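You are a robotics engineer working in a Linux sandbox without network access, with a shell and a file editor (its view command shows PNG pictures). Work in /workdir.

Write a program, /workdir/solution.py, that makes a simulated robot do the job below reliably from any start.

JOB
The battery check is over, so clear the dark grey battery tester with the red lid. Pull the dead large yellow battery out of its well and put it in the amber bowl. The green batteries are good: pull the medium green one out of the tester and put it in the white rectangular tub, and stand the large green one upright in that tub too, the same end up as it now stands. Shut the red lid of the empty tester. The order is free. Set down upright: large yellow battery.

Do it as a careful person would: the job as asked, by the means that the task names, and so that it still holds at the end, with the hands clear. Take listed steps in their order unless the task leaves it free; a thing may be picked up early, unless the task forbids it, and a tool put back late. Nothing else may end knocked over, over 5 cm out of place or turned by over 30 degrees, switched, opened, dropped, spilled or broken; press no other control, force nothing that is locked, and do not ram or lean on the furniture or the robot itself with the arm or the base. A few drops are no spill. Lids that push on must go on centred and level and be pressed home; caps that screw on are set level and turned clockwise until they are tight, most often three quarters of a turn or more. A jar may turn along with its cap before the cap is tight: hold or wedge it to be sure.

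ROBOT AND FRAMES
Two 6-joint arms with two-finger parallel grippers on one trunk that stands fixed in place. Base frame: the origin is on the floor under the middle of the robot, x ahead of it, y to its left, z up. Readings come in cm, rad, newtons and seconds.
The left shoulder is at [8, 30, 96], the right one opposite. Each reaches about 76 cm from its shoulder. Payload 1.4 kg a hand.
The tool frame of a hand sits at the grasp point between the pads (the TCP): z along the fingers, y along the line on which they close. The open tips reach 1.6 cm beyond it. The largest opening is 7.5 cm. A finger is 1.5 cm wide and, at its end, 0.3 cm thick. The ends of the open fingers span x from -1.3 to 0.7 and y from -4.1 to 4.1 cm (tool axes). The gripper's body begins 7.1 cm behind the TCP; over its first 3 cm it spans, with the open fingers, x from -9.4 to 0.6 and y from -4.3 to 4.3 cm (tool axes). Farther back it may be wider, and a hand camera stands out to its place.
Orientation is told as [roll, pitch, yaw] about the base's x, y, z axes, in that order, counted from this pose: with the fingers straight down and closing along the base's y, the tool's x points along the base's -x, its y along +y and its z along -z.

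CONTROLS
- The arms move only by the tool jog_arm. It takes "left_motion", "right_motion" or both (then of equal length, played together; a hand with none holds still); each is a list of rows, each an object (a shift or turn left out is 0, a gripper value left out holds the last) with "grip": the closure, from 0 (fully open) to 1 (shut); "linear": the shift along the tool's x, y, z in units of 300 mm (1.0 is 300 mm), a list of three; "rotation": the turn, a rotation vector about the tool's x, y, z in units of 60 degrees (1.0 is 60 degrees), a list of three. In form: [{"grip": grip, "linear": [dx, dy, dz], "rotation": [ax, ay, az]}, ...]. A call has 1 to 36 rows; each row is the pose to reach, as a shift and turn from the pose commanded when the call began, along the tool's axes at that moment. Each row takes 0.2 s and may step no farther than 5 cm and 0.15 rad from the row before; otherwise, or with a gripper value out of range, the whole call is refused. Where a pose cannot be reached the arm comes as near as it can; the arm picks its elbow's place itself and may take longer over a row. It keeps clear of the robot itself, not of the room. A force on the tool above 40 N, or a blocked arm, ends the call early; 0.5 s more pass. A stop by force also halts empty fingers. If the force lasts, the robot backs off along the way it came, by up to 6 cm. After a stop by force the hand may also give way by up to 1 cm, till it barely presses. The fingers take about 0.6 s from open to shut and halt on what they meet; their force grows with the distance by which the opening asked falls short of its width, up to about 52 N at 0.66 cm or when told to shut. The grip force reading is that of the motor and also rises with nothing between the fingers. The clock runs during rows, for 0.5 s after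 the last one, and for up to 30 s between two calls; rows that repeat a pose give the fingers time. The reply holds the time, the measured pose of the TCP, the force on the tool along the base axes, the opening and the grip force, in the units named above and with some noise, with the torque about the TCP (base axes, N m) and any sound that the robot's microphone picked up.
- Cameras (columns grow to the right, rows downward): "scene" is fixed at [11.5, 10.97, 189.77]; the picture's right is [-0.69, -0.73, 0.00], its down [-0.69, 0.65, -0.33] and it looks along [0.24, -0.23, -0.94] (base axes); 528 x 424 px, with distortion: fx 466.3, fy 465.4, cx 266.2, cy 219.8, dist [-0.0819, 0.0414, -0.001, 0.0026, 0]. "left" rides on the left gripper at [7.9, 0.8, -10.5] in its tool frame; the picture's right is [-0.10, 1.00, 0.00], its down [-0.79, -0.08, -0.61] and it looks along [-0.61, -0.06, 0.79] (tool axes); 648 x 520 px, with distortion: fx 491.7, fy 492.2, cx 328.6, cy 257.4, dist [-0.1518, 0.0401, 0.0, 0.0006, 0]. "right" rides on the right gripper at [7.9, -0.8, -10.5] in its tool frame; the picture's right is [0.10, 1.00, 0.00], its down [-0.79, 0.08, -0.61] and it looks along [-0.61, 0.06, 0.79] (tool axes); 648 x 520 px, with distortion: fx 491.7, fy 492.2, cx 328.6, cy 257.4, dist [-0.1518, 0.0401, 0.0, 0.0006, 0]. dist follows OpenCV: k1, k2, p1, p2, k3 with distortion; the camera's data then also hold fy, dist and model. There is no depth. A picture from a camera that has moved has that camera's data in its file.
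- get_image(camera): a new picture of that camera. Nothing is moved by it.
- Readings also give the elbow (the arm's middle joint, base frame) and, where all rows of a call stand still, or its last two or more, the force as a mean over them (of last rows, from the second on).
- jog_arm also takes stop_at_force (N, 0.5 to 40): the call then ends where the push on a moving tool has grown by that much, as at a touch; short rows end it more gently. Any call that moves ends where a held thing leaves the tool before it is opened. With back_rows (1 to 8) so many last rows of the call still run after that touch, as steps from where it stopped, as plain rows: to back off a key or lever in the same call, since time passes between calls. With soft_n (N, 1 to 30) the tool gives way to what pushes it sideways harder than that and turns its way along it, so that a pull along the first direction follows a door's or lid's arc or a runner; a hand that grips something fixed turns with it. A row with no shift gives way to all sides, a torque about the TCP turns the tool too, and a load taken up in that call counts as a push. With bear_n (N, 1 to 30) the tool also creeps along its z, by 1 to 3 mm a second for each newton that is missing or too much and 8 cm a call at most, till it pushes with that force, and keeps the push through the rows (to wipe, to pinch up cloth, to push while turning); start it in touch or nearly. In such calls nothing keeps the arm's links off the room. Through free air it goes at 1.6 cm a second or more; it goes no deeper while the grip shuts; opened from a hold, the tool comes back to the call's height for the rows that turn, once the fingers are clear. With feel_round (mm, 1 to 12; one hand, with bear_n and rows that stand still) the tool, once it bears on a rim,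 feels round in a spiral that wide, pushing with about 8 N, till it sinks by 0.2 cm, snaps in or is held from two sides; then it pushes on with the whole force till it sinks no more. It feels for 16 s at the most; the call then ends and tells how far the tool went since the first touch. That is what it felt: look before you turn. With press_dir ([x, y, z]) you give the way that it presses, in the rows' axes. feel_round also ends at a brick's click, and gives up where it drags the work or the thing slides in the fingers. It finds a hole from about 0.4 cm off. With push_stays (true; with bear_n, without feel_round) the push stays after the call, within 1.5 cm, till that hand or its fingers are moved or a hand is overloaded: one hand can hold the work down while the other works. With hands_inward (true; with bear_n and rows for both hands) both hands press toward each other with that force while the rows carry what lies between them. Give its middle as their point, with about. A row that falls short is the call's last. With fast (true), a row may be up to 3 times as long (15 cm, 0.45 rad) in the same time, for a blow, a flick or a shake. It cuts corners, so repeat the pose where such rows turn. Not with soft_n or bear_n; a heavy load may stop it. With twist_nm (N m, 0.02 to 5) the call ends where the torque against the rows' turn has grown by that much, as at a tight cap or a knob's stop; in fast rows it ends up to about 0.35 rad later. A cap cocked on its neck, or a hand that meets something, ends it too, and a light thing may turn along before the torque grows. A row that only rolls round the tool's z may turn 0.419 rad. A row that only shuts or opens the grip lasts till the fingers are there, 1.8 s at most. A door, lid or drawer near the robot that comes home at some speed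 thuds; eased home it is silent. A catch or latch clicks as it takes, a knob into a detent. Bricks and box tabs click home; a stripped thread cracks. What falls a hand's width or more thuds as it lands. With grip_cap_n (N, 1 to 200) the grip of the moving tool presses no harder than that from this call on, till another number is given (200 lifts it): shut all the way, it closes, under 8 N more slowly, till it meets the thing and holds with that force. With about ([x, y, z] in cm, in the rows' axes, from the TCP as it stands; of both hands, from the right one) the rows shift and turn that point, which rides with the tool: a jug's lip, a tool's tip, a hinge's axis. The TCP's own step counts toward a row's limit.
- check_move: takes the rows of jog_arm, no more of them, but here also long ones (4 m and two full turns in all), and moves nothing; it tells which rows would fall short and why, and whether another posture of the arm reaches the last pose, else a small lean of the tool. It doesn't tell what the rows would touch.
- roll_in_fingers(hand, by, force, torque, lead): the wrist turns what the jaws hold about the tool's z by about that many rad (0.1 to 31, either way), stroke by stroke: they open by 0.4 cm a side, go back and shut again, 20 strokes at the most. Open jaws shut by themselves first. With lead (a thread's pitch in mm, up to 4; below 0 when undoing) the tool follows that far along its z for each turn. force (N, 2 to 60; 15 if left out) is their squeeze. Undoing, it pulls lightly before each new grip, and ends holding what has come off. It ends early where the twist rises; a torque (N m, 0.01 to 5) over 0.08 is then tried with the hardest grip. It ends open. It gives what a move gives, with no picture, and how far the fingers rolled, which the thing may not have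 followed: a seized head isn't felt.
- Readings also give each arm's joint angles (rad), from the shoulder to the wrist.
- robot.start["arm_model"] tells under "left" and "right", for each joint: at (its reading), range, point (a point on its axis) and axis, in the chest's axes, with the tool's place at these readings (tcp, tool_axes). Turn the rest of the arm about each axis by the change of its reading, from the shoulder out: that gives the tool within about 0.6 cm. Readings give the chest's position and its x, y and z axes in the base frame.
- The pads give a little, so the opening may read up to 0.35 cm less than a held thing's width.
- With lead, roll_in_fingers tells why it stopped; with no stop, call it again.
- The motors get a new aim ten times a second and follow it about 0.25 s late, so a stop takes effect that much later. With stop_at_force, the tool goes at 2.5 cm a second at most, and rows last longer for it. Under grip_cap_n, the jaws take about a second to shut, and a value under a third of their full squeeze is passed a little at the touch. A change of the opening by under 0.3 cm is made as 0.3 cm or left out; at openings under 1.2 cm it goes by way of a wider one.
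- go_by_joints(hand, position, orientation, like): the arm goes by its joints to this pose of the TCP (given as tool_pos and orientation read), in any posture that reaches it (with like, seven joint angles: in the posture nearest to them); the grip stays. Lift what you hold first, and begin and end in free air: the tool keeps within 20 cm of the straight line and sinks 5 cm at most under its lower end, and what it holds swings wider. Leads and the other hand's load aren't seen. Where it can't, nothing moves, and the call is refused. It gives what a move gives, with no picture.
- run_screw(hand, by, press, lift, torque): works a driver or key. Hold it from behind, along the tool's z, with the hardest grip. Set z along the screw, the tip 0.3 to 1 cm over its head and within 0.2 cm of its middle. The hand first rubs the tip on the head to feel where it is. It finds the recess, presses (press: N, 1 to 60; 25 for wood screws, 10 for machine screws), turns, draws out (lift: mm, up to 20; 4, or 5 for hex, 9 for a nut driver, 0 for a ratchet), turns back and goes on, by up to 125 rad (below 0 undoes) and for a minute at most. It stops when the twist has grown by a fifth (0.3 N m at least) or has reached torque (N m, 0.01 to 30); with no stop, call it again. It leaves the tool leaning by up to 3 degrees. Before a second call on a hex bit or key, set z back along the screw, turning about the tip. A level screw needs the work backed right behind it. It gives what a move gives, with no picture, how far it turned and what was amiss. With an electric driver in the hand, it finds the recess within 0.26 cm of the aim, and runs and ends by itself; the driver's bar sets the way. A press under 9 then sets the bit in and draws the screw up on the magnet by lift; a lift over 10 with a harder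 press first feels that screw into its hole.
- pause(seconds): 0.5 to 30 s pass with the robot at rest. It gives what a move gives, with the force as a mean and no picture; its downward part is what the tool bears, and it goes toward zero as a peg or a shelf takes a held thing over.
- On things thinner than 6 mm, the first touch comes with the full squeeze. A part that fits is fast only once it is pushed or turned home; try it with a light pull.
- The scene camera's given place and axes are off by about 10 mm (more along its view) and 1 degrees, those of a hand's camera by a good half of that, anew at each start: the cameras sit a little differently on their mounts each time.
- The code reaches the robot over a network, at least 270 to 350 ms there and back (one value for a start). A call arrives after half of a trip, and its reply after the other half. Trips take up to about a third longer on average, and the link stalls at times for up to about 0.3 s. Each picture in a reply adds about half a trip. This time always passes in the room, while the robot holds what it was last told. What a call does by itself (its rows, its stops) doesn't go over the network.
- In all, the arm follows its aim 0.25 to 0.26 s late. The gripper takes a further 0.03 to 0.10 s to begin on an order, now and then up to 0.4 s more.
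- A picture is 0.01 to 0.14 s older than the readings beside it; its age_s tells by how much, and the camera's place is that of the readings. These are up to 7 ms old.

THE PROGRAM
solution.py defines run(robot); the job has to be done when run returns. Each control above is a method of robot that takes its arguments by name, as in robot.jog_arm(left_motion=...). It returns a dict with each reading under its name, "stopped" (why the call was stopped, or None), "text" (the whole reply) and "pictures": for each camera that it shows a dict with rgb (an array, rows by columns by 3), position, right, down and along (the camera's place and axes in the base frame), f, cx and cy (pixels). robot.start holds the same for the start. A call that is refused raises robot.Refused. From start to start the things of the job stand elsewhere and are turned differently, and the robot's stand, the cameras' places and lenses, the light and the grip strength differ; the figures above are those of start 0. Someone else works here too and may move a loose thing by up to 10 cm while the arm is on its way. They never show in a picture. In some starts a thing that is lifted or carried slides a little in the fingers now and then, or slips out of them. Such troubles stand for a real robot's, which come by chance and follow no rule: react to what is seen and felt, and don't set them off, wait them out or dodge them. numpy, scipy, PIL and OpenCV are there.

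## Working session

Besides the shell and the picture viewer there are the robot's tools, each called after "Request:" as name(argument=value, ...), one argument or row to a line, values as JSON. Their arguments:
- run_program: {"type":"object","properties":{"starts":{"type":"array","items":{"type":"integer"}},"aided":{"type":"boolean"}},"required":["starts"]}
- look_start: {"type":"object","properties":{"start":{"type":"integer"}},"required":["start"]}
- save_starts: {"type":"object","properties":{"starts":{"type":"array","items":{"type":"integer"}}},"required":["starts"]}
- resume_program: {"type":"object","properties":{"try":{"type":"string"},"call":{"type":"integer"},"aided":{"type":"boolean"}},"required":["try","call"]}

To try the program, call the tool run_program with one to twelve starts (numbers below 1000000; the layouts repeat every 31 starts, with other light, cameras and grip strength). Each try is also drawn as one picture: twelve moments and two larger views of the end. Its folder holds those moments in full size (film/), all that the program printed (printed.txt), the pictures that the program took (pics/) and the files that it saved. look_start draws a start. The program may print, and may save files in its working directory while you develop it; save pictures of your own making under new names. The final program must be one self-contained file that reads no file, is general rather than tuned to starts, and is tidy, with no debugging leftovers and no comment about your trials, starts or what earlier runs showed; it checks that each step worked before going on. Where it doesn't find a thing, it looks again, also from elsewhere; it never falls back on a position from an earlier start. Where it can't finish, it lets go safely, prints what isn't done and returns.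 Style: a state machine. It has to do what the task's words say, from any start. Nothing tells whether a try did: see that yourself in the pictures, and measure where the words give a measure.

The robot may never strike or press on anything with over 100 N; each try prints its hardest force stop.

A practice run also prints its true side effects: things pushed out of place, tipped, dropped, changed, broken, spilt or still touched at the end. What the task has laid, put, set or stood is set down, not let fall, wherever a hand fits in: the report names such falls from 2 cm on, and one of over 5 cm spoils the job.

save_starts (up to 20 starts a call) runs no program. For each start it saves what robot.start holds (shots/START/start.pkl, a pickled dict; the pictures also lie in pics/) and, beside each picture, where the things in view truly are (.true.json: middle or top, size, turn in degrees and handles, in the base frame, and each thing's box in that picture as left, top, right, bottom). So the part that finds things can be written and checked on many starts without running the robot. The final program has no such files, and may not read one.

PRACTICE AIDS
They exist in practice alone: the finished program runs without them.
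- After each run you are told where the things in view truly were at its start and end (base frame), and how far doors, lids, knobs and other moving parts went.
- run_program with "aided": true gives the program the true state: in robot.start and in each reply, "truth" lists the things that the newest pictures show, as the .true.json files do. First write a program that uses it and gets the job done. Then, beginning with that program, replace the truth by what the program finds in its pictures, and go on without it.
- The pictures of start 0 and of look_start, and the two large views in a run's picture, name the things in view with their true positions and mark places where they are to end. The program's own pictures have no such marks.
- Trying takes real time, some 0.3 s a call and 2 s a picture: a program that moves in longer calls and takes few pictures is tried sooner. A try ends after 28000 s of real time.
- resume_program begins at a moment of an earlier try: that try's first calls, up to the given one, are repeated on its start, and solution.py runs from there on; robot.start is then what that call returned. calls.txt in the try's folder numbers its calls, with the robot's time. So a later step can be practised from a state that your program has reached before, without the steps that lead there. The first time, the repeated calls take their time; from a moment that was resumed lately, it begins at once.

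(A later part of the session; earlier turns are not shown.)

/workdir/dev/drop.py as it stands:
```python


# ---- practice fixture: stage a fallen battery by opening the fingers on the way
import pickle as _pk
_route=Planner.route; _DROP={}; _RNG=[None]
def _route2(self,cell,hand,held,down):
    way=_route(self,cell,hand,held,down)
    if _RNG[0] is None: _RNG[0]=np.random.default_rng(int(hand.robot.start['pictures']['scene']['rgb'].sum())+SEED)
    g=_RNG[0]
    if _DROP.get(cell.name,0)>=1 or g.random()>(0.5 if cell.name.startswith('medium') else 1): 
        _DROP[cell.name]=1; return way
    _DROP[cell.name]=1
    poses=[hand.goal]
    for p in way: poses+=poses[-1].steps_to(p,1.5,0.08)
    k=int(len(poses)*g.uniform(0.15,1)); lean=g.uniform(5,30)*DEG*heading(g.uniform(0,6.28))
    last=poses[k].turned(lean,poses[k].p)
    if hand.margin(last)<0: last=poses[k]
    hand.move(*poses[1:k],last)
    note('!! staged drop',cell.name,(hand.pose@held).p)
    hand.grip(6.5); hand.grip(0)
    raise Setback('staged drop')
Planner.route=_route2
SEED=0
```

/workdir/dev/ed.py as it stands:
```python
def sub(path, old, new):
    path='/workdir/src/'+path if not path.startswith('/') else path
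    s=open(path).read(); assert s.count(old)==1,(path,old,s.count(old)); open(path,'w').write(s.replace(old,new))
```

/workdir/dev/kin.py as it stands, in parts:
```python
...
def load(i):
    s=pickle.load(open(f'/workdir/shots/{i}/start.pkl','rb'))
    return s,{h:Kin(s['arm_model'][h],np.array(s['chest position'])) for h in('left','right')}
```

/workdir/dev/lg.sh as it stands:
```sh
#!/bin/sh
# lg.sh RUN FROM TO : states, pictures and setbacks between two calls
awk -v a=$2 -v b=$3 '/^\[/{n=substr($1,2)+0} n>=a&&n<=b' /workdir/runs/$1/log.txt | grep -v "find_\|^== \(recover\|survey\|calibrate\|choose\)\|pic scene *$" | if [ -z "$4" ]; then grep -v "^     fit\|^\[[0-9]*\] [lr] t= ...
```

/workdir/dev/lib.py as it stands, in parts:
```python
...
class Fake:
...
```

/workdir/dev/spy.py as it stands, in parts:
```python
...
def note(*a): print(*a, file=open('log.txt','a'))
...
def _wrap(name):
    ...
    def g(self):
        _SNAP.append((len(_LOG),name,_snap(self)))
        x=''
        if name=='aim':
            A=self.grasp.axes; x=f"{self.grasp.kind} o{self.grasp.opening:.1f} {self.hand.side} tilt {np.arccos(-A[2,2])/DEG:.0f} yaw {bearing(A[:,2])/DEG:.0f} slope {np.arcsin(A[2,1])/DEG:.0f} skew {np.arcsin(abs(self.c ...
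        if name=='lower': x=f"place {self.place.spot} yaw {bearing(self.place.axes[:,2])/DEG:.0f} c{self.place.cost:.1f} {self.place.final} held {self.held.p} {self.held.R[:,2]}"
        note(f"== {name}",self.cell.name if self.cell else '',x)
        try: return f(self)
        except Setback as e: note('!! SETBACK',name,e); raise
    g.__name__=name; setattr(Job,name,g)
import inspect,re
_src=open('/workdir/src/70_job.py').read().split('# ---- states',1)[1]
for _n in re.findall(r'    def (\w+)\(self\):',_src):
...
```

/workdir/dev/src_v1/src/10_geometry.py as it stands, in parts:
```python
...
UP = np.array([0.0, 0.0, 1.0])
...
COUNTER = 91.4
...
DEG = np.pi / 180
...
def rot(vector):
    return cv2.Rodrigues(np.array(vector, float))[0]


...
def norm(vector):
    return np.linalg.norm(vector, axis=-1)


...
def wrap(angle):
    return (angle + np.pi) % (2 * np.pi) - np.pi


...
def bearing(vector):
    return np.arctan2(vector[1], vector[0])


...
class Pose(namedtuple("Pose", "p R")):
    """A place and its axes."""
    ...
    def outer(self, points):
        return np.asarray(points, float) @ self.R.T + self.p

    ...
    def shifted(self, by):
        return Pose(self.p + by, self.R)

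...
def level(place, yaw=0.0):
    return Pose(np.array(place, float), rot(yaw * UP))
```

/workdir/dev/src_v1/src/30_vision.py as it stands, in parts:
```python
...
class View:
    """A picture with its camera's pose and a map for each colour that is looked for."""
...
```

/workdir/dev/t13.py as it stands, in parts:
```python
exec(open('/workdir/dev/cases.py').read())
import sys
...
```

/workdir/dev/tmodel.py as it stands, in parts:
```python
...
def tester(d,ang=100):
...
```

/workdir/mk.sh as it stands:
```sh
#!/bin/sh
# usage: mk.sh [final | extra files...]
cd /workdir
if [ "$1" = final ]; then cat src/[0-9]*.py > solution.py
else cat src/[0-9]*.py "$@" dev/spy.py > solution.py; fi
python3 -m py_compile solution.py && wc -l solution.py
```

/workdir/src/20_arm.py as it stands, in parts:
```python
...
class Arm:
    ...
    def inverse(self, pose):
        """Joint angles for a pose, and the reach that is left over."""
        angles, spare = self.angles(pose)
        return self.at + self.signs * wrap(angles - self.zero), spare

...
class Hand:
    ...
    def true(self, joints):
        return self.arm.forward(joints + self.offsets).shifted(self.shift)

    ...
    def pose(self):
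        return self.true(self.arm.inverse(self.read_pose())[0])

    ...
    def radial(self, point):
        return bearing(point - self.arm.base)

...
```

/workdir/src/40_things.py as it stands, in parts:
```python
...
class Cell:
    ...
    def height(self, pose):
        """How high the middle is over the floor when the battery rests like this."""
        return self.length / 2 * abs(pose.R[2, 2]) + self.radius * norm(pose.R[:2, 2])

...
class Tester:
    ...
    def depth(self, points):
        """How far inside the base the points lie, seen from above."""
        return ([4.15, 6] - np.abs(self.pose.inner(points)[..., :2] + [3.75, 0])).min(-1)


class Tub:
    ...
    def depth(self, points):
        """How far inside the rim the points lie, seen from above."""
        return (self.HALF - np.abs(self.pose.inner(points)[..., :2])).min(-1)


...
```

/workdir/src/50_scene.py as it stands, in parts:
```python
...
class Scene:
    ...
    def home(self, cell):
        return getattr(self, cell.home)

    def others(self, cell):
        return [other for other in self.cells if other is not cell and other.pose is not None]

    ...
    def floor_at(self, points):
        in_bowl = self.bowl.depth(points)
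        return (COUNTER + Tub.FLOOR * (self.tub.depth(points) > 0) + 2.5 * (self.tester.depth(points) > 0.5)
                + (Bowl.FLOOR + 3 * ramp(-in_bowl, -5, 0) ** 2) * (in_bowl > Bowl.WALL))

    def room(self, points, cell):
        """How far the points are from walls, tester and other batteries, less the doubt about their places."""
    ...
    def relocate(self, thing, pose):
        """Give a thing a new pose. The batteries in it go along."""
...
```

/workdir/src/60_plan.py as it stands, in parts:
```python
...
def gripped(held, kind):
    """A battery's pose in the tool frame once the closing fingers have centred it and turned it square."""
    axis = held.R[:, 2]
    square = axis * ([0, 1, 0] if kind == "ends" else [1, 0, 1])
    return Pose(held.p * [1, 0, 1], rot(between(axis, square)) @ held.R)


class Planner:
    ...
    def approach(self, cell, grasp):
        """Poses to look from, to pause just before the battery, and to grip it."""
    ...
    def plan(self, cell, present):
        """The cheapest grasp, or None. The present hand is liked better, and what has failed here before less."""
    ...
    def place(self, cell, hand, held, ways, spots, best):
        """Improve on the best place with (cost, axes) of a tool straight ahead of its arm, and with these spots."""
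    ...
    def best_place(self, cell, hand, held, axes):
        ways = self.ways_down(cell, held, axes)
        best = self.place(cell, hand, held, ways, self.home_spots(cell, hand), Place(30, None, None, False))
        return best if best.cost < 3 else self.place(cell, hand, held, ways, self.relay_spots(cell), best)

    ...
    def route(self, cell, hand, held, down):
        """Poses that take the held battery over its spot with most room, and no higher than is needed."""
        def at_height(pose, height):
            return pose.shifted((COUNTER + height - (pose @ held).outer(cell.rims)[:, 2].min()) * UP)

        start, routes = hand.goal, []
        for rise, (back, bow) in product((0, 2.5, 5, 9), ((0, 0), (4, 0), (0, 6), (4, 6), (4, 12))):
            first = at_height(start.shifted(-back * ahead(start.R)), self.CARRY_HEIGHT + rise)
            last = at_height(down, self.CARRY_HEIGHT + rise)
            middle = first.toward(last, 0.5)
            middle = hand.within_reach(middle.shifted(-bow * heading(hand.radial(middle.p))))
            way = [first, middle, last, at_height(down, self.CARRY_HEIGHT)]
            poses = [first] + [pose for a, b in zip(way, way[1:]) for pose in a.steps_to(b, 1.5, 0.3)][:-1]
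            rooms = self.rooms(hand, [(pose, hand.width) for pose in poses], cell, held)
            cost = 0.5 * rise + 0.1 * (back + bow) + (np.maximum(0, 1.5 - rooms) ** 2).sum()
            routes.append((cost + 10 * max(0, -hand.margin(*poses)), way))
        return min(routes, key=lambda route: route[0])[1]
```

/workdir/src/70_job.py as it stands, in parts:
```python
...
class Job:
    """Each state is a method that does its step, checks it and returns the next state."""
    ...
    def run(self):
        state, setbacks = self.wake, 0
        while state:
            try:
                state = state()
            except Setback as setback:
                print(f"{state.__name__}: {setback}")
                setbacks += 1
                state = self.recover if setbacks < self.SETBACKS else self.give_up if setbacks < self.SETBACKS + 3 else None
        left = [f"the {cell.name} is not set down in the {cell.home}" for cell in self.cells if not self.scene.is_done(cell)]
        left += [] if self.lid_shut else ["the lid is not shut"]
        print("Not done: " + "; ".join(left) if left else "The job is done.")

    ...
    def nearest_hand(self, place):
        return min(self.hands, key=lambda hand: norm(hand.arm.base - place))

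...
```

```bash
cd /workdir && python3 - <<'E'
import sys; sys.path.insert(0,'/workdir/dev')
from ed import sub
sub('60_plan.py','''        start, routes = hand.goal, []
        for rise, (back, bow) in product((0, 2.5, 5, 9), ((0, 0), (4, 0), (0, 6), (4, 6), (4, 12))):
''','''        start, routes = hand.goal, []
        risen = start.p[2] - at_height(start, self.CARRY_HEIGHT).p[2]
        rises = [rise for rise in (0, 2.5, 5, 9) if rise > min(risen - 1.5, 4)]
        for rise, (back, bow) in product(rises, ((0, 0), (4, 0), (0, 6), (4, 6), (4, 12))):
''')
sub('70_job.py','''            except Setback as setback:
                print(f"{state.__name__}: {setback}")
                setbacks += 1
                state = self.recover if setbacks < self.SETBACKS else self.give_up if setbacks < self.SETBACKS + 3 else None
''','''            except (Setback, ArithmeticError, ValueError, self.scene.robot.Refused) as setback:
                print(f"{state.__name__}: {setback}")
                setbacks += 1
                state = self.recover if setbacks < self.SETBACKS else self.give_up if setbacks < self.SETBACKS + 3 else None
''')
E
cat dev/t13.py | head -60; cat dev/cases.py | head -40; ls shots/0 shots/0/pics; python3 -c "
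import json;d=json.load(open('/workdir/shots/0/pics/000_scene.true.json'));print(json.dumps(d)[:2500])"
```

```text
exec(open('/workdir/dev/cases.py').read())
import sys
cells={c.name:c for c in job_cells()}
D=_loads(open('/tmp/ends1.pkl','rb').read())
res=[]; ims=[]
for d,n,pic,c,name,P,tilt,held in D:
    if held: continue
    v=mkview(pic,c); cell=cells[name]
    if (d,n)==('030_start13',216): P=end_for_end(cell,P)
    res.append((d,n,cell.colour,tilt,held,end_evidence(v,cell,P),v,cell,P))
for col in ('green','yellow'):
    for nm,sel in (('stand',lambda r:r[3]<10),('fallen',lambda r:r[3]>=10)):
        e=np.array([r[5] for r in res if r[2]==col and sel(r)]); 
        if len(e): print(col,nm,len(e),'wrong',(e<0).sum(),'zero',(e==0).sum(),'pct 0,10,50,90',np.percentile(e,[0,10,50,90]))
exec(open('/workdir/dev/lib.py').read()); exec(open('/workdir/dev/spy.py').read().split('def note')[0]); _t=open('/workdir/dev/spy.py').read()
class Spy: pass
exec(_t[_t.index('import io'):_t.index('def _wrap')])
def mkview(pic,c):
    v=HandView.__new__(HandView); View.__init__(v,pic,blur=0.9); v.width=c['width']
    class H:
        mount=c['tool'].inverse()@c['camera']; true=staticmethod(lambda j:c['tool'])
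    v.hand=H; v.joints=None; v.place(); v.screens=c['screens']; return v
def cases(runs):
    cells={c.name:c for c in job_cells()}
    for d in runs:
        S,L=pickle.load(open(f'/workdir/runs/{d}/log.pkl','rb')); seen=set()
        job=_loads([x for x in pickle.load(open(f'/workdir/runs/{d}/snap.pkl','rb')) if x[1]=='calibrate'][0][2])
        off=job.tester.pose.p-[t for t in S['truth'] if t['name']=='battery tester lid'][0]['pivot']; off[2]=0
        for b in pickle.load(open(f'/workdir/runs/{d}/sights.pkl','rb')):
            c=_loads(b)
            if c['n'] in seen: continue
            seen.add(c['n']); rep=L[c['n']-1][2]
            if c['side'] not in rep.get('pictures',{}) or L[c['n']-1][0]!='get_image': continue
            T=[t for t in rep['truth'] if t['name']==c['cell'].split()[0]+' battery' and norm(t['centre']+off-c['pose'].p)<5]
            if T: yield d,c,mkview(rep['pictures'][c['side']],c),cells[c['cell']],np.array(T[0]['centre'])+off,T[0]['tilt']
def crop(v,cell,P,txt,size=190):
    im=overlay(v,[(cell.model,P)])[::-1,::-1]; r=int(2100/norm(P.p-v.camera.p)); u=v.project(P.p)
    im=np.ascontiguousarray(cv2.resize(cv2.getRectSubPix(np.ascontiguousarray(im),(2*r,2*r),tuple(map(float,u))),(size,size),interpolation=cv2.INTER_AREA)[::-1,::-1])
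    cv2.putText(im,txt,(2,14),0,0.45,(255,0,255),1); return im
shots/0:
pics
start.pkl

shots/0/pics:
000_left.json
000_left.png
000_left.true.json
000_right.json
000_right.png
000_right.true.json
000_scene.json
000_scene.png
000_scene.true.json
{"time_s": 0.0, "things": [{"name": "large battery", "centre": [52.0, -6.6, 95.6], "size": [3.3, 3.2, 6.1], "yaw": -90.0, "tilt": 0, "foot_top_z": [92.6, 98.7], "box": [187, 168, 206, 191]}, {"name": "amber bowl", "centre": [51.6, 9.9, 93.6], "size": [20.0, 19.0, 4.5], "yaw": -72.0, "tilt": 0, "foot_top_z": [91.4, 95.9], "box": [87, 186, 185, 282]}, {"name": "medium battery", "centre": [52.0, -10.8, 96.2], "size": [2.6, 2.5, 5.0], "yaw": -90.0, "tilt": 0, "foot_top_z": [93.7, 98.7], "box": [204, 158, 218, 176]}, {"name": "battery tub", "centre": [44.2, -32.2, 93.4], "size": [20.0, 14.0, 4.0], "yaw": -9.0, "tilt": 0, "foot_top_z": [91.4, 95.4], "box": [258, 88, 359, 188]}, {"name": "large battery", "centre": [39.8, -19.0, 94.4], "size": [3.3, 3.2, 6.1], "yaw": 147.0, "tilt": 0, "foot_top_z": [91.4, 97.5], "box": [271, 172, 287, 197]}, {"name": "battery tester lid", "centre": [55.4, -10.0, 101.3], "handles": [[56.1, -10.0, 104.6]], "moves": "turns", "axis": [0.0, 1.0, 0.0], "pivot": [55.0, -10.0, 99.1], "now": 100.0, "shut_open": [0.0, 100.0], "box": [171, 126, 218, 172]}, {"name": "led candle", "centre": [59.1, 27.4, 99.4], "size": [5.4, 5.4, 16.1], "yaw": 10.0, "tilt": 0, "foot_top_z": [91.4, 107.5], "box": [6, 233, 69, 282]}, {"name": "bunch of bananas", "centre": [62.6, 46.3, 108.7], "size": [16.7, 10.6, 19.4], "yaw": -90.0, "tilt": 2, "foot_top_z": [98.8, 118.7]}, {"name": "led candle", "centre": [60.6, -37.7, 99.3], "size": [5.4, 5.4, 15.8], "yaw": 60.0, "tilt": 0, "foot_top_z": [91.4, 107.2], "box": [263, 29, 289, 93]}, {"name":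 "banana stand", "centre": [65.1, 45.7, 106.5], "size": [17.0, 18.2, 30.1], "yaw": -90.0, "tilt": 0, "foot_top_z": [91.4, 121.5], "box": [-9, 273, 7, 338]}, {"name": "headlamp switch", "centre": [46.7, -79.0, 98.2], "moves": "slides", "axis": [0.0, 0.0, -1.0], "now": -0.0, "shut_open": [0.0, 0.2], "box": [434, 3, 441, 8]}, {"name": "headlamp head", "centre": [46.0, -78.9, 95.0], "handles": [[44.5, -78.8, 93.9]], "moves": "turns", "axis": [-0.1, -0.99, 0.0], "pivot": [47.3, -79.1, 92.8], "now": 0.0, "shut_open": [0.0, 60.0], "box": [421, -1, 455, 20]}, {"name": "bunch of bananas", "centre": [62.8, -62.6, 107.7], "size": [23.9, 9.2, 22.8], "yaw": -90.0, "tilt": 0, "foot_top_z": [96.3, 119.1], "box": [301, -4, 358, 33]}, {"name": "headlamp", "centre": [50.4, -79.4, 95.8], "size": [7.2, 8.6, 8.8], "yaw": -96.0, "tilt": 0, "foot_top_z": [91.4, 100.2], "box": [400, -4, 444, 20]}]}
```

```bash
cd /workdir && cat > dev/p1.py <<'E'
exec(open('/workdir/dev/lib.py').read())
def setup(n):
    r=Fake(n); job=Job(r); sc=job.scene
    T=json.load(open(f'/workdir/shots/{n}/pics/000_scene.true.json'))['things']
    g=lambda nm:[t for t in T if t['name']==nm]
    lid=g('battery tester lid')[0]; ax=np.array(lid['axis'])
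    sc.relocate(sc.tester,level(np.r_[lid['pivot'][:2],COUNTER],bearing(ax)-np.pi/2))
    t=g('battery tub')[0]; sc.tub.pose=level(np.r_[t['centre'][:2],COUNTER],t['yaw']*DEG)
    t=g('amber bowl')[0]; sc.bowl.pose=level(np.r_[t['centre'][:2],COUNTER])
    t=[t for t in g('large battery') if t['centre'][2]<95][0]; sc.cells[0].pose=level(t['centre'])
    sc.counter=View(r.start['pictures']['scene'])
    return job
def desc(job,c,g):
    if not g: return 'NONE'
    A=g.axes
    s=f"{g.kind:5s} {g.hand.side[0]} c{g.cost:4.1f} tilt{np.arccos(-A[2,2])/DEG:3.0f} turn{wrap(bearing(A[:,2])-g.hand.radial(c.pose.p))/DEG:4.0f} slope{np.arcsin(A[2,1])/DEG:4.0f} skew{np.arcsin(min(1,abs(c.pose.R[:,2]@A[:,1])))/DEG:3.0f} o{g.opening:.1f}"
    return s
if __name__=='__main__':
  for n in range(20):
    job=setup(n); out=[]
    for c in job.cells:
        t0=time.time(); g=job.planner.plan(c,job.hands[0]); dt=time.time()-t0
        s=desc(job,c,g)
        if g:
            held=gripped(job.planner.approach(c,g)[2].inverse()@c.pose,g.kind); p=job.planner.best_place(c,g.hand,held,g.axes)
            s=f"{g.hand.side[0]} c{g.cost:4.1f} t{np.arccos(-g.axes[2,2])/DEG:3.0f} p{p.cost:4.1f}{'F' if p.final else 'r'}"
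        out.append(s+f" {dt:.1f}s")
    print(n,' | '.join(out))
E
python3 dev/p1.py
```

```text
0 r c 1.3 t 40 p 0.4F 0.7s | l c 0.5 t 50 p 0.0F 0.1s | r c 1.1 t 35 p 0.4F 0.4s
1 r c 1.1 t 48 p 0.5F 0.7s | l c 0.1 t 52 p 0.0F 0.1s | l c 2.9 t 55 p 2.2F 0.6s
2 r c 1.3 t 58 p 0.7F 1.0s | l c 0.1 t 52 p 0.0F 0.1s | l c 6.1 t 60 p 3.6F 0.6s
3 r c 1.2 t 55 p 0.6F 0.8s | l c 0.2 t 52 p 0.0F 0.1s | l c 4.5 t 58 p 3.1F 0.7s
4 r c 1.1 t 58 p 0.5F 1.0s | l c 0.2 t 52 p 0.0F 0.1s | l c 5.2 t 52 p 4.1r 0.7s
5 r c 0.9 t 45 p 0.5F 0.9s | l c 0.4 t 60 p 0.0F 0.1s | l c 8.1 t 58 p 2.4F 0.6s
6 r c 1.0 t 50 p 0.5F 0.8s | l c 0.2 t 52 p 0.0F 0.1s | l c 3.1 t 58 p 1.9F 0.6s
7 r c 0.9 t 40 p 0.4F 0.8s | l c 0.4 t 50 p 0.0F 0.1s | r c 1.7 t 45 p 1.0F 0.9s
8 l c 1.0 t 55 p 0.9F 0.5s | l c 0.2 t 55 p 0.0F 0.1s | l c 3.1 t 55 p 1.4F 0.4s
9 r c 1.0 t 45 p 0.6F 0.5s | l c 0.5 t 38 p 0.0F 0.1s | l c 1.5 t 48 p 1.0F 0.5s
10 l c 1.0 t 50 p 0.9F 0.5s | l c 0.7 t 52 p 0.0F 0.1s | l c 2.1 t 58 p 1.6F 0.4s
11 r c 0.9 t 40 p 0.4F 0.6s | l c 0.3 t 45 p 0.0F 0.1s | r c 1.5 t 40 p 0.7F 1.3s
12 l c 1.5 t 58 p 1.3F 0.7s | l c 0.7 t 52 p 0.0F 0.1s | l c 3.1 t 58 p 1.9F 0.4s
13 r c 1.0 t 45 p 0.6F 0.3s | r c 4.1 t 58 p 3.0r 0.6s | r c 2.1 t 55 p 0.6F 0.3s
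14 r c 1.0 t 45 p 0.6F 0.8s | l c 2.2 t 63 p 0.5F 0.2s | r c 4.3 t 55 p 0.6F 0.6s
15 r c 1.0 t 45 p 0.6F 0.8s | l c 0.1 t 52 p 0.0F 0.1s | l c 2.0 t 55 p 1.3F 0.4s
16 l c 1.0 t 45 p 1.0F 0.5s | l c 0.1 t 45 p 0.0F 0.1s | l c 1.4 t 45 p 1.0F 0.4s
17 r c 1.3 t 45 p 0.6F 0.7s | l c 0.3 t 45 p 0.0F 0.1s | r c 1.4 t 45 p 0.6F 1.1s
18 l c 1.0 t 45 p 1.0F 0.5s | l c 0.2 t 45 p 0.0F 0.1s | l c 2.3 t 43 p 1.0F 0.1s
19 r c 1.1 t 48 p 0.6F 1.1s | l c 0.2 t 52 p 0.0F 0.1s | l c 3.5 t 58 p 3.0F 0.8s
```

```bash
cd /workdir && cat > dev/p2.py <<'E'
__name__='x'; exec(open('/workdir/dev/p1.py').read())
g=np.random.default_rng(int(sys.argv[1])); stats=Counter()
def lying(place,yaw,c,floor,tilt=90): 
    P=Pose(0*UP,rot(yaw*UP)@rot([0,tilt*DEG,0])); return P.shifted(np.r_[place[:2],floor+c.height(P)])
def clear(sc,c,P):
    pts=P.outer(c.rims); 
    d=sc.tub.depth(pts); 
    if not ((d>0.3).all() or (d<0).all()): return False
    d=sc.bowl.depth(pts)
    if not ((d>3).all() or (d<1).all()): return False
    if (sc.tester.depth(pts)>0).any(): return False
    return all(norm((pts-o.pose.p)[:,:2]).min()>o.radius for o in sc.others(c))
for k in range(int(sys.argv[2])):
    n=int(g.integers(20)); job=setup(n); sc=job.scene; i=int(g.integers(3)); c=job.cells[i]
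    if i>0:
        sc.cells[0].pose=level(sc.tub.pose.outer([4*g.choice([-1,1]),0,3.45])); sc.cells[0].set_down=True
    start=c.pose.p; home=sc.home(c); c.in_well=False
    where=g.choice(['counter','home','wall'])
    for _ in range(1000):
        yaw=g.uniform(0,6.28)
        if where=='counter':
            p=start+g.uniform(0,1)*(home.pose.p-start)+np.r_[g.normal(0,5,2),0]
            if home.depth(p)>0: continue
        elif where=='home' or home is sc.bowl: p=home.pose.outer([g.uniform(-8,8),g.uniform(-5,5),0]) if home is sc.tub else home.pose.p+np.r_[g.normal(0,2.5,2),0]
        else:
            if g.random()<0.6: p=home.pose.outer([g.uniform(-7,7),g.choice([-1,1])*(6.6-c.radius),0]); yaw=bearing(home.pose.R[:,0])+g.choice([0,np.pi])
            else: p=home.pose.outer([g.choice([-1,1])*(9.6-c.radius),g.uniform(-4,4),0]); yaw=bearing(home.pose.R[:,1])+g.choice([0,np.pi])
        P=lying(p,yaw,c,sc.floor_at(p))
        if clear(sc,c,P): break
    else: continue
    c.pose=P; c.set_down=False
    t0=time.time(); gr=job.planner.plan(c,job.hands[0]); dt=time.time()-t0
    s=desc(job,c,gr); 
    if gr and gr.kind in('side','ends'):
        held=gripped(job.planner.approach(c,gr)[2].inverse()@c.pose,gr.kind); t0=time.time(); p=job.planner.best_place(c,gr.hand,held,gr.axes); s+=f" -> p{p.cost:.1f}{'F' if p.final else 'r'} {time.time()-t0:.1f}s"
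    h=gr.hand if gr else job.nearest_hand(P.p)
    print(f"{n:2d} {c.name[:8]:8s} {where:7s} d{norm((P.p-h.arm.base)[:2]):3.0f} a{wrap(yaw-h.radial(P.p))/DEG:5.0f} room{sc.room(P.outer(c.rims),c).min():5.1f} | {s} {dt:.1f}s",flush=True)
    stats[gr.kind if gr else None]+=1
print(stats)
E
python3 dev/p2.py 1 60
```

```text
 9 large ye wall    d 35 a   44 room  0.1 | pivot l c 8.0 tilt 35 turn  60 slope   9 skew  4 o4.3 0.7s
17 large ye wall    d 34 a  151 room  2.2 | pivot l c 0.5 tilt 30 turn -15 slope   7 skew  1 o4.9 0.0s
17 medium g home    d 38 a  170 room  0.5 | side  r c 2.4 tilt 35 turn -30 slope  -9 skew  8 o4.4 -> p0.2F 0.0s 0.2s
18 large gr home    d 40 a -113 room  1.8 | pivot r c 1.3 tilt 35 turn  60 slope   0 skew  7 o5.1 0.1s
 5 large gr wall    d 59 a   37 room -1.1 | rake  r c12.5 tilt 45 turn   0 slope   0 skew 37 o0.0 0.5s
14 large gr counter d 40 a  161 room  1.8 | pivot r c 0.6 tilt 35 turn -15 slope   0 skew  4 o5.0 0.0s
19 large ye wall    d 59 a   21 room  0.6 | pivot l c 2.1 tilt 50 turn   0 slope -11 skew 11 o5.3 0.1s
18 large gr home    d 38 a   83 room  0.0 | pivot r c 1.9 tilt 25 turn  60 slope  -6 skew 10 o5.2 0.1s
13 large ye wall    d 55 a   62 room  0.6 | side  l c 6.8 tilt 35 turn  30 slope -17 skew  7 o4.4 -> p6.1F 0.1s 0.3s
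15 medium g counter d 69 a  -49 room  2.4 | rake  l c11.2 tilt 55 turn   0 slope   0 skew 49 o0.0 0.3s
13 medium g wall    d 47 a  -99 room -1.1 | side  r c15.0 tilt 35 turn  60 slope  -9 skew  9 o4.5 -> p0.4F 0.0s 0.3s
 5 medium g wall    d 47 a  -57 room -1.1 | rake  r c12.4 tilt 45 turn -60 slope   0 skew  3 o0.0 0.4s
19 medium g counter d 64 a  -64 room -0.3 | ends  r c21.3 tilt 55 turn  30 slope   0 skew 86 o7.5 -> p2.6F 0.5s 0.3s
17 large gr wall    d 39 a  172 room -1.1 | pivot r c14.2 tilt 35 turn -15 slope   0 skew  7 o5.1 0.8s
 7 medium g counter d 49 a   50 room  3.6 | side  r c 0.9 tilt 35 turn  45 slope   0 skew  5 o4.3 -> p0.2F 0.0s 0.0s
13 large ye home    d 52 a -115 room  0.9 | rake  l c 8.7 tilt 35 turn   0 slope   0 skew 65 o0.0 0.5s
 2 large gr home    d 52 a  -86 room  1.7 | pivot r c 2.6 tilt 20 turn   0 slope -20 skew  4 o5.0 0.1s
17 large gr wall    d 32 a  -74 room -1.1 | pivot r c16.2 tilt 35 turn -60 slope   9 skew  2 o4.9 0.8s
 5 medium g counter d 72 a  115 room  6.3 | NONE 0.3s
13 large gr counter d 43 a  100 room  2.6 | pivot r c 1.4 tilt 35 turn -60 slope   9 skew  8 o5.2 0.1s
 2 medium g wall    d 63 a -124 room -1.1 | ends  r c29.5 tilt 55 turn -30 slope   0 skew 86 o7.5 -> p1.9F 0.4s 0.3s
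19 medium g home    d 56 a   14 room -0.2 | rake  r c11.8 tilt 35 turn -15 slope   0 skew 29 o0.0 0.2s
 5 large gr wall    d 66 a    3 room -1.1 | rake  l c11.5 tilt 55 turn -15 slope   0 skew 18 o0.0 0.7s
10 medium g counter d 56 a  161 room  0.1 | side  l c 0.4 tilt 40 turn -15 slope   0 skew  4 o4.3 -> p3.9F 0.4s 0.0s
19 medium g counter d 61 a  -80 room  2.2 | ends  l c 2.6 tilt 45 turn   0 slope   0 skew 80 o7.5 -> p3.3r 1.0s 0.1s
12 medium g wall    d 60 a   15 room -1.1 | rake  r c10.4 tilt 45 turn -15 slope   0 skew 30 o0.0 0.2s
12 large ye home    d 54 a  179 room -0.1 | rake  l c 8.6 tilt 35 turn   0 slope   0 skew  1 o0.0 0.5s
 7 large ye wall    d 43 a  -14 room  0.8 | pivot l c 1.8 tilt 30 turn -45 slope -14 skew  4 o5.0 0.1s
 5 large ye home    d 46 a  -52 room  0.6 | pivot l c 4.5 tilt 40 turn -60 slope -10 skew  4 o4.3 0.2s
 5 medium g home    d 56 a  118 room  0.4 | rake  r c14.8 tilt 45 turn  45 slope   0 skew 73 o0.0 0.2s
 7 large ye counter d 59 a -135 room -1.4 | pivot r c 2.6 tilt 40 turn  30 slope -10 skew  4 o5.0 0.1s
11 medium g home    d 36 a  -14 room  0.3 | side  r c 5.6 tilt 10 turn -30 slope  -3 skew  1 o3.5 -> p1.0F 0.0s 0.3s
 1 large gr home    d 60 a -137 room -0.5 | pivot r c 3.3 tilt 45 turn  30 slope -11 skew  2 o4.9 0.1s
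 0 medium g counter d 40 a  177 room  0.5 | side  r c 0.4 tilt 35 turn   0 slope   0 skew  3 o4.3 -> p0.2F 0.0s 0.0s
 4 medium g wall    d 64 a  142 room -1.1 | rake  r c14.7 tilt 50 turn -15 slope   0 skew 23 o0.0 0.2s
12 large ye counter d 53 a   42 room -1.3 | side  l c 7.5 tilt 50 turn  45 slope -11 skew 13 o5.4 -> p6.5F 0.0s 0.5s
 9 large gr counter d 51 a -159 room  7.1 | pivot r c 0.6 tilt 35 turn  15 slope   0 skew  6 o5.1 0.0s
 8 large ye counter d 65 a   14 room -0.2 | pivot l c27.6 tilt 60 turn  15 slope  13 skew  6 o5.1 0.5s
 4 large ye wall    d 60 a  119 room  3.0 | ends  l c 7.7 tilt 50 turn  30 slope   0 skew 89 o7.5 -> p10.8r 0.4s 0.3s
15 large ye home    d 58 a  145 room  1.5 | side  l c 6.5 tilt 45 turn -30 slope   0 skew  5 o5.0 -> p6.4F 0.0s 0.3s
17 large gr home    d 37 a   50 room -0.8 | pivot r c 1.8 tilt 25 turn  15 slope -17 skew  7 o5.1 0.1s
19 large gr wall    d 49 a -104 room -1.1 | rake  r c13.7 tilt 30 turn  15 slope   0 skew 61 o0.0 0.6s
15 large ye counter d 69 a -159 room -0.2 | pivot l c29.8 tilt 60 turn  15 slope  13 skew 14 o4.7 0.6s
13 medium g home    d 53 a  146 room -0.0 | rake  r c12.3 tilt 30 turn   0 slope   0 skew 34 o0.0 0.3s
19 large ye home    d 57 a   20 room  1.1 | pivot l c 0.6 tilt 45 turn  15 slope   0 skew  5 o5.0 0.0s
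 7 medium g wall    d 49 a -171 room -1.1 | side  r c14.0 tilt 30 turn  15 slope  -7 skew 19 o5.0 -> p0.2F 0.0s 0.3s
12 large gr counter d 51 a   49 room  5.5 | pivot l c 0.6 tilt 35 turn  30 slope  -9 skew  6 o5.1 0.0s
 6 medium g counter d 52 a   96 room  7.0 | ends  l c 1.3 tilt 35 turn   0 slope   0 skew 84 o7.5 -> p4.0r 1.1s 0.0s
 6 large ye home    d 49 a   69 room  2.2 | pivot l c 2.3 tilt 35 turn  60 slope  -9 skew  3 o5.0 0.1s
18 medium g home    d 38 a  120 room  1.3 | side  r c 1.7 tilt 15 turn -30 slope   7 skew  1 o4.2 -> p0.9F 0.0s 0.1s
 3 large gr home    d 60 a    7 room -0.9 | pivot r c 6.5 tilt 50 turn -15 slope -11 skew 12 o5.3 0.3s
16 large gr wall    d 39 a   95 room -1.1 | ends  r c 8.4 tilt 35 turn  15 slope   9 skew 81 o7.5 -> p8.9F 0.1s 0.7s
 2 large ye home    d 53 a -125 room -0.2 | side  l c 7.2 tilt 30 turn  30 slope -14 skew  2 o4.9 -> p6.2F 0.1s 0.4s
19 large ye home    d 62 a  -70 room  0.1 | rake  l c13.0 tilt 45 turn   0 slope   0 skew 70 o0.0 0.4s
12 large ye home    d 54 a -148 room  0.8 | pivot l c 1.6 tilt 35 turn  30 slope   9 skew 14 o5.4 0.1s
 3 large ye home    d 57 a  130 room  0.4 | pivot l c 3.0 tilt 40 turn -30 slope  10 skew  9 o5.2 0.1s
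12 large gr counter d 53 a -167 room  4.6 | pivot l c 0.2 tilt 35 turn  15 slope   0 skew  2 o4.9 0.0s
16 medium g wall    d 37 a   -9 room -1.1 | side  r c14.6 tilt 35 turn -30 slope  -9 skew  8 o4.5 -> p0.2F 0.0s 0.4s
 6 medium g counter d 63 a  -15 room  6.1 | side  r c 2.6 tilt 50 turn -15 slope   0 skew  0 o4.2 -> p1.1F 0.0s 0.1s
 8 large ye home    d 60 a  143 room  0.3 | side  l c 9.3 tilt 45 turn -15 slope  11 skew 11 o5.3 -> p6.8F 0.0s 0.5s
Counter({'pivot': 25, 'side': 15, 'rake': 13, 'ends': 6, None: 1})
```

```bash
cd /workdir && python3 - <<'E'
import re
s=open('dev/spy.py').read()
s=s.replace("""        except Setback as e: note('!! SETBACK',name,e); raise
""","""        except Setback as e: note('!! SETBACK',name,e); raise
        except Exception as e: note('!! CRASH',name,traceback.format_exc()); raise
""")
open('dev/spy.py','w').write(s)
E
./mk.sh dev/drop.py; ls runs | tail -5
```

```text
2055 solution.py
031_start11
031_start12
032_start0
032_start3
033_start3
```

Request:
run_program(
  starts=[0,3],
  aided=true,
)

```text
start 0: the program ran to its end; ended at 1517 s after 749 calls; force stops 0; side effects: d cell1 tipped; large battery was let fall 4 cm into its place; picture: runs/034_start0/film.png
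truly, at the start (base frame, cm): large battery middle [52.0, -6.6, 95.6], turned -90.0 degrees; amber bowl middle [51.6, 9.9, 93.6], turned -72.0 degrees; medium battery middle [52.0, -10.8, 96.2], turned -90.0 degrees; battery tub middle [44.2, -32.2, 93.4], turned -9.0 degrees; large battery middle [39.8, -19.0, 94.4], turned 147.0 degrees; battery tester lid middle [55.4, -10.0, 101.3], turned to 100.0 degrees (shut 0.0, open 100.0); led candle middle [59.1, 27.4, 99.4], turned 10.0 degrees; bunch of bananas middle [62.6, 46.3, 108.7], turned -90.0 degrees; led candle middle [60.6, -37.7, 99.3], turned 60.0 degrees; banana stand middle [65.1, 45.7, 106.5], turned -90.0 degrees; headlamp switch middle [46.7, -79.0, 98.2], slid to -0.0 (shut 0.0, open 0.2); headlamp head middle [46.0, -78.9, 95.0], turned to 0.0 degrees (shut 0.0, open 60.0); bunch of bananas middle [62.8, -62.6, 107.7], turned -90.0 degrees; headlamp middle [50.4, -79.4, 95.8], turned -96.0 degrees
truly, at the end (base frame, cm): large battery middle [52.0, -6.6, 95.6], turned -90.0 degrees; amber bowl middle [51.6, 9.9, 93.6], turned -72.0 degrees; medium battery middle [52.0, -10.8, 96.2], turned -90.0 degrees; battery tub middle [47.9, -32.0, 93.4], turned -9.0 degrees; large battery middle [49.7, -32.8, 93.5], turned -94.0 degrees; battery tester lid middle [55.4, -10.0, 101.3], turned to 100.0 degrees (shut 0.0, open 100.0); led candle middle [60.6, -37.7, 99.3], turned 60.0 degrees; led candle middle [59.1, 27.4, 99.4], turned 10.0 degrees; banana stand middle [65.1, 45.7, 106.5], turned -90.0 degrees; bunch of bananas middle [62.8, -62.6, 107.7], turned -90.0 degrees; headlamp switch middle [46.7, -79.0, 98.2], slid to -0.0 (shut 0.0, open 0.2); headlamp head middle [46.0, -78.9, 95.0],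 turned to 0.0 degrees (shut 0.0, open 60.0); battery tester middle [51.2, -10.0, 95.0], turned -90.0 degrees
truly, parts that move: battery tester lid turns from 0 (shut) to 100 (open) degrees: 100 at the start, 100 to 100 on the way, 100 at the end; headlamp switch slides from 0 (shut) to 2 (open) mm: -0 at the start, -0 to -0 on the way, -0 at the end; headlamp head turns from 0 (shut) to 60 (open) degrees: 0 at the start, 0 to 0 on the way, 0 at the end; two-way radio talk key slides from 0 (shut) to 2 (open) mm: -0 at the start, -0 to -0 on the way, -0 at the end; two-way radio clear key slides from 0 (shut) to 1 (open) mm: -0 at the start, -0 to -0 on the way, -0 at the end; two-way radio zero key slides from 0 (shut) to 1 (open) mm: -0 at the start, -0 to -0 on the way, -0 at the end; two-way radio enter key slides from 0 (shut) to 1 (open) mm: -0 at the start, -0 to -0 on the way, -0 at the end; two-way radio power knob turns from 0 (shut) to 240 (open) degrees: 0 at the start, 0 to 0 on the way, 0 at the end
carry: staged drop
hang: the right arm stopped: stopped in row 3 (right hand): the held thing left the tool; the commanded pose is now the measured one
hang: the large green battery is not in the fingers
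hang: the right arm stopped: stopped in row 3 (right hand): the held thing left the tool; the commanded pose is now the measured one
hang: the large green battery is not in the fingers
close: the fingers did not close on the large green battery alone
hang: the right arm stopped: stopped in row 3 (right hand): the held thing left the tool; the commanded pose is now the measured one
hang: the right arm stopped: stopped in row 3 (right hand): the held thing left the tool; the commanded pose is now the measured one
aim: the large green battery is not where it was
survey: the tub was not found
survey: the tub was not found
survey: the tub was not found
survey: the tub was not found
survey: the tub was not found
survey: the tub was not found
survey: the tub was not found
survey: the tub was not found
survey: the tub was not found
survey: the tub was not found
survey: the tub was not found
survey: the tub was not found
survey: the tub was not found
survey: the tub was not found
survey: the tub was not found
survey: the tub was not found
survey: the tub was not found
survey: the tub was not found
survey: the tub was not found
survey: the tub was not found
survey: the tub was not found
survey: the tub was not found
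survey: the tub was not found
survey: the tub was not found
survey: the tub was not found
survey: the tub was not found
survey: the tub was not found
survey: the tub was not found
survey: the tub was not found
survey: the tub was not found
survey: the tub was not found
Not done: the large green battery is not set down in the tub; the large yellow battery is not set down in the bowl; the medium green battery is not set down in the tub; the lid is not shut

start 3: the program ran to its end; ended at 1150 s after 595 calls; force stops 0; side effects: d cell1 tipped; d cell1 on the floor; d cell1 was dropped, not set down; d cell3 was dropped, not set down; large battery was let fall 5 cm into its place; picture: runs/034_start3/film.png
truly, at the start (base frame, cm): large battery middle [67.0, 18.4, 95.6], turned -90.0 degrees; amber bowl middle [60.0, 37.0, 93.6], turned 85.0 degrees; medium battery middle [67.0, 14.2, 96.2], turned -90.0 degrees; battery tub middle [60.8, -12.8, 93.4], turned -81.0 degrees; large battery middle [54.0, 11.7, 94.4], turned -51.0 degrees; battery tester lid middle [70.4, 15.0, 101.3], turned to 100.0 degrees (shut 0.0, open 100.0); battery tester middle [66.2, 15.0, 95.0], turned -90.0 degrees; led candle middle [75.6, -12.7, 99.3], turned 60.0 degrees; led candle middle [74.1, 52.4, 99.4], turned 10.0 degrees; bunch of bananas middle [77.8, -37.6, 107.7], turned -90.0 degrees; banana stand middle [80.2, -35.8, 106.5], turned -90.0 degrees
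truly, at the end (base frame, cm): large battery middle [69.7, 25.1, 93.1], turned -17.0 degrees; amber bowl middle [60.0, 37.1, 93.6], turned 85.0 degrees; medium battery middle [61.4, -15.9, 94.3], turned -95.0 degrees; battery tub middle [60.8, -12.8, 93.4], turned -81.0 degrees; battery tester lid middle [68.8, 14.4, 99.2], turned to -0.0 degrees (shut 0.0, open 100.0); headlamp switch middle [61.7, -54.0, 98.2], slid to -0.0 (shut 0.0, open 0.2); headlamp head middle [61.0, -53.9, 95.0], turned to 0.0 degrees (shut 0.0, open 60.0); tail cap middle [60.5, -70.7, 107.2], turned -160.0 degrees; headlamp middle [65.4, -54.4, 95.8], turned -96.0 degrees; short flashlight switch middle [59.9, -68.9, 95.8], slid to -0.0 (shut 0.0, open 0.2)
truly, parts that move: battery tester lid turns from 0 (shut) to 100 (open) degrees: 100 at the start, -0 to 100 on the way, -0 at the end; headlamp switch slides from 0 (shut) to 2 (open) mm: -0 at the start, -0 to -0 on the way, -0 at the end; headlamp head turns from 0 (shut) to 60 (open) degrees: 0 at the start, 0 to 0 on the way, 0 at the end; short flashlight switch slides from 0 (shut) to 2 (open) mm: -0 at the start, -0 to -0 on the way, -0 at the end; tap lever turns from 0 (shut) to 35 (open) degrees: 0 at the start, 0 to 0 on the way, 0 at the end; soap pump head slides from 0 (shut) to 14 (open) mm: -0 at the start, -0 to -0 on the way, -0 at the end; two-way radio weather key slides from 0 (shut) to 2 (open) mm: -0 at the start, -0 to -0 on the way, -0 at the end; two-way radio one key slides from 0 (shut) to 1 (open) mm: -0 at the start, -0 to -0 on the way, -0 at the end
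carry: staged drop
hang: the large green battery is not in the fingers
search: the large green battery was not found
search: the large green battery was not found
search: the large green battery was not found
carry: the left arm stopped: out of reach
reach: the large yellow battery has moved
reach: the large yellow battery has moved
reach: the large yellow battery has moved
reach: the large yellow battery has moved
reach: the large yellow battery has moved
reach: the large yellow battery has moved
reach: the large yellow battery has moved
close: the fingers did not close on the large yellow battery alone
reach: the large yellow battery has moved
choose: no hand can take the large yellow battery
choose: no hand can take the large yellow battery
aim: the medium green battery is not where it was
close: the fingers did not close on the medium green battery alone
Not done: the large green battery is not set down in the tub; the large yellow battery is not set down in the bowl
```

```bash
cd /workdir; dev/lg.sh 034_start0 28 200 | cut -c1-190 | head -120
```

```text
[28] pic right large[39.3, -19.0, 97.1]t1
== carry large green 
!! staged drop large green [ 48.08 -33.5  100.71]
!! SETBACK carry staged drop
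[37] pic scene large[52.0, -29.7, 93.5]t90 tub[45.4, -32.0, 93.4]
== search large green 
     patches [([ 52.59, -31.36])]
[40] pic right 
     end_evidence 0.0
== examine large green 
[42] pic right 
     end_evidence 0.84
[44] pic right 
     end_evidence 0.0
[46] pic right 
     end_evidence 0.03
[48] pic right 
     end_evidence 0.0
[50] pic right 
     end_evidence 0.01
     plan ('large green', ('right', 'pivot', 0.5))
== aim large green pivot o4.9 right tilt 35 yaw 43 slope 0 skew 3 at [ 51.15 -31.57  93.35] up [-0.76 -0.65  0.  ]
[53] pic right 
     end_evidence 0.0
== reach large green 
[58] pic right 
     end_evidence 0.0
== close large green 
== hang large green 
[63] r t=121 n=3 read=[ 48.95 -32.84  94.6 ] F=[ 0.1 -0.2  0.6] w=3.19 gf=48.8 stopped in row 3 (right hand): the held thing left the tool; 
!! SETBACK hang the right arm stopped: stopped in row 3 (right hand): the held thing left the tool; 
== lift large green 
[67] pic right large[51.9, -29.8, 96.0]t91
== carry large green 
     route [([ 48.97, -33.05,  99.99]), ([ 47.95, -33.1 , 100.21]), ([ 46.92, -33.14, 100.43]), ([ 46.92, -33.14, 100.43])]
[71] pic right large[50.6, -33.0, 99.2]t97
== lower large green place [ 49.41 -33.33  91.8 ] yaw -4 c6.7 True held [-2.12 -0.02  2.02] [ 0.82  0.   -0.57]
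== release large green 
== verify large green 
[84] pic right large[51.3, -32.3, 93.5]t90 tub[45.7, -32.0, 93.4]
     end_evidence 0.0
     plan ('large green', ('right', 'pivot', 0.0))
== aim large green pivot o4.9 right tilt 35 yaw -4 slope 0 skew 1 at [ 49.9  -32.96  93.86] up [-1.    0.09 -0.02]
[87] pic right 
     end_evidence 0.0
== reach large green 
[92] pic right 
     end_evidence 0.0
== close large green 
== hang large green 
!! SETBACK hang the large green is not in the fingers
[139] pic scene large[51.6, -31.8, 93.4]t90
== search large green 
     patches [([ 52.53, -33.18])]
[142] pic right 
[144] pic right 
     end_evidence -0.03
== examine large green 
[146] pic right 
     end_evidence 0.17
[148] pic right 
     end_evidence 0.0
[150] pic right 
     end_evidence 0.01
[152] pic right 
     end_evidence 0.06
[154] pic right 
     end_evidence 0.06
     plan ('large green', ('right', 'pivot', 2.7))
== aim large green pivot o5.0 right tilt 35 yaw -3 slope 9 skew 3 at [ 50.51 -32.06  93.59] up [-0.98  0.21 -0.02]
[157] pic right 
     end_evidence 0.0
== reach large green 
[161] pic right 
     end_evidence 0.0
== close large green 
== hang large green 
[165] r t=297 n=3 read=[ 47.77 -31.32  95.44] F=[-2.  -0.1 -0.2] w=3.19 gf=49.3 stopped in row 3 (right hand): the held thing left the tool; 
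!! SETBACK hang the right arm stopped: stopped in row 3 (right hand): the held thing left the tool; 
== lift large green 
[169] pic right large[51.3, -32.0, 96.2]t91
== carry large green 
     route [([ 47.66, -31.74, 100.17]), ([ 47.12, -32.51, 100.15]), ([ 46.58, -33.28, 100.13]), ([ 46.58, -33.28, 100.13])]
[172] pic right large[50.2, -32.8, 99.0]t91
== lower large green place [ 49.71 -33.31  91.8 ] yaw -4 c6.4 True held [-2.    0.18  2.5 ] [ 0.82 -0.1  -0.56]
== release large green 
== verify large green 
[185] pic right large[51.6, -33.5, 93.5]t90
     end_evidence 0.0
     plan ('large green', ('right', 'pivot', 1.4))
== aim large green pivot o5.1 right tilt 35 yaw -5 slope -9 skew 6 at [ 50.19 -34.24  93.84] up [-1.   -0.01 -0.01]
[188] pic right 
     end_evidence 0.0
== reach large green 
[194] pic right 
     end_evidence 0.0
== close large green 
== hang large green 
```

```bash
cd /workdir && grep -n "^\[" runs/034_start0/log.txt | awk -F'[][]' '($2>=59&&$2<=66)||($2>=93&&$2<=138)' | cut -d: -f2- | cut -c1-150 | sed 's/F=.*w=/w=/'; python3 - <<'E'
import pickle
S,L=pickle.load(open('/workdir/runs/034_start0/log.pkl','rb'))
for i in range(59,66): print(i+1,L[i][0],L[i][1])
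E
```

```text
[59] r t=114 n=9 read=[ 48.93 -32.54  95.05] w=4.98 gf=0.1  
[60] r t=116 n=1 read=[ 48.99 -32.74  94.85] w=4.98 gf=0.0  
[61] r t=118 n=3 read=[ 48.95 -32.73  94.68] w=3.23 gf=14.6  
[62] r t=120 n=3 read=[ 48.96 -32.72  94.59] w=3.74 gf=0.1  
[63] r t=121 n=3 read=[ 48.95 -32.84  94.6 ] w=3.19 gf=48.8 stopped in row 3 (right hand): the held thing left the tool; the comman
[64] r t=123 n=3 read=[ 48.96 -32.83  94.63] w=3.19 gf=48.4  
[65] r t=125 n=7 read=[ 48.54 -32.78  97.03] w=3.19 gf=49.1  
[66] r t=126 n=1 read=[ 48.81 -32.99  97.37] w=3.19 gf=48.4  
[93] r t=164 n=9 read=[ 47.12 -32.18  95.33] w=4.89 gf=0.0  
[94] r t=167 n=3 read=[ 47.11 -32.17  95.2 ] w=3.23 gf=15.3  
[95] r t=168 n=3 read=[ 47.1  -32.22  95.19] w=3.74 gf=0.0  
[96] r t=170 n=3 read=[ 47.08 -32.16  95.14] w=3.25 gf=0.6  
[97] r t=171 n=3 read=[ 47.08 -32.16  95.13] w=3.25 gf=0.2  
[98] r t=173 n=3 read=[ 47.07 -32.18  95.11] w=3.74 gf=0.0  
[99] r t=175 n=3 read=[ 47.07 -32.17  95.11] w=3.15 gf=0.0  
[100] r t=176 n=3 read=[ 47.07 -32.17  95.11] w=3.15 gf=0.1  
[101] r t=178 n=3 read=[ 47.12 -32.18  95.1 ] w=3.64 gf=0.0  
[102] r t=180 n=3 read=[ 47.07 -32.17  95.06] w=3.15 gf=0.0  
[103] r t=181 n=3 read=[ 47.07 -32.17  95.05] w=3.15 gf=0.1  
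[104] r t=183 n=3 read=[ 47.11 -32.17  95.04] w=3.64 gf=0.1  
[105] r t=184 n=3 read=[ 47.   -32.17  94.9 ] w=3.15 gf=0.2  
[106] r t=186 n=3 read=[ 47.01 -32.17  94.9 ] w=3.15 gf=0.0  
[107] r t=187 n=3 read=[ 47.01 -32.18  94.9 ] w=3.64 gf=0.1  
[108] r t=189 n=3 read=[ 47.   -32.18  94.9 ] w=3.15 gf=0.0  
[109] r t=190 n=3 read=[ 47.   -32.18  94.9 ] w=3.15 gf=0.0  
[110] r t=192 n=3 read=[ 47.   -32.18  94.89] w=3.55 gf=0.1  
[111] r t=193 n=3 read=[ 47.   -32.18  94.89] w=3.04 gf=0.1  
[112] r t=195 n=3 read=[ 47.   -32.18  94.89] w=3.04 gf=0.1  
[113] r t=196 n=3 read=[ 47.   -32.2   94.88] w=3.55 gf=0.1  
[114] r t=198 n=3 read=[ 47.   -32.16  94.88] w=3.04 gf=0.0  
[115] r t=199 n=3 read=[ 47.   -32.16  94.88] w=3.04 gf=0.0  
[116] r t=201 n=3 read=[ 47.   -32.18  94.88] w=3.55 gf=0.1  
[117] r t=202 n=3 read=[ 47.   -32.18  94.88] w=3.04 gf=0.0  
[118] r t=204 n=3 read=[ 47.   -32.18  94.88] w=3.04 gf=0.0  
[119] r t=205 n=3 read=[ 47.   -32.2   94.88] w=3.55 gf=0.1  
[120] r t=207 n=3 read=[ 47.01 -32.16  94.87] w=3.04 gf=0.0  
[121] r t=208 n=3 read=[ 47.01 -32.16  94.87] w=3.04 gf=0.0  
[122] r t=210 n=3 read=[ 47.01 -32.18  94.87] w=3.45 gf=0.1  
[123] r t=211 n=3 read=[ 47.01 -32.18  94.87] w=2.95 gf=0.1  
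[124] r t=213 n=3 read=[ 47.01 -32.18  94.87] w=2.95 gf=0.2  
[125] r t=214 n=3 read=[ 47.01 -32.2   94.87] w=3.45 gf=0.0  
[126] r t=216 n=3 read=[ 47.01 -32.16  94.86] w=2.95 gf=0.1  
[127] r t=217 n=3 read=[ 47.01 -32.16  94.86] w=2.95 gf=0.1  
[128] r t=219 n=3 read=[ 47.01 -32.21  94.86] w=3.45 gf=0.0  
[129] r t=220 n=3 read=[ 47.01 -32.16  94.86] w=2.95 gf=0.0  
[130] r t=222 n=3 read=[ 47.01 -32.16  94.86] w=2.95 gf=0.1  
[131] r t=225 n=12 read=[ 46.96 -32.12 100.82] w=2.95 gf=0.0  
[132] r t=227 n=5 read=[ 46.74 -32.2  101.04] w=2.95 gf=0.0  
[133] r t=228 n=3 read=[ 46.79 -32.22 101.05] w=0.0 gf=35.7  
[134] r t=230 n=3 read=[ 46.78 -32.22 101.05] w=0.0 gf=35.2  
[135] r t=232 n=3 read=[ 46.78 -32.22 101.02] w=4.83 gf=0.1  
[136] r t=234 n=7 read=[ 45.34 -32.04 105.93] w=4.83 gf=0.1  
[137] r t=235 n=3 read=[ 42.32 -31.87 107.75] w=7.5 gf=0.2  
[138] r t=238 n=11 read=[ 25.65 -43.88 109.39] w=7.5 gf=0.1  
60 jog_arm {}
61 jog_arm {'grip_cap_n': 15}
62 jog_arm {'grip_cap_n': 200}
63 jog_arm {'grip_cap_n': 200}
64 jog_arm {'grip_cap_n': 200}
65 jog_arm {}
66 jog_arm {}
```

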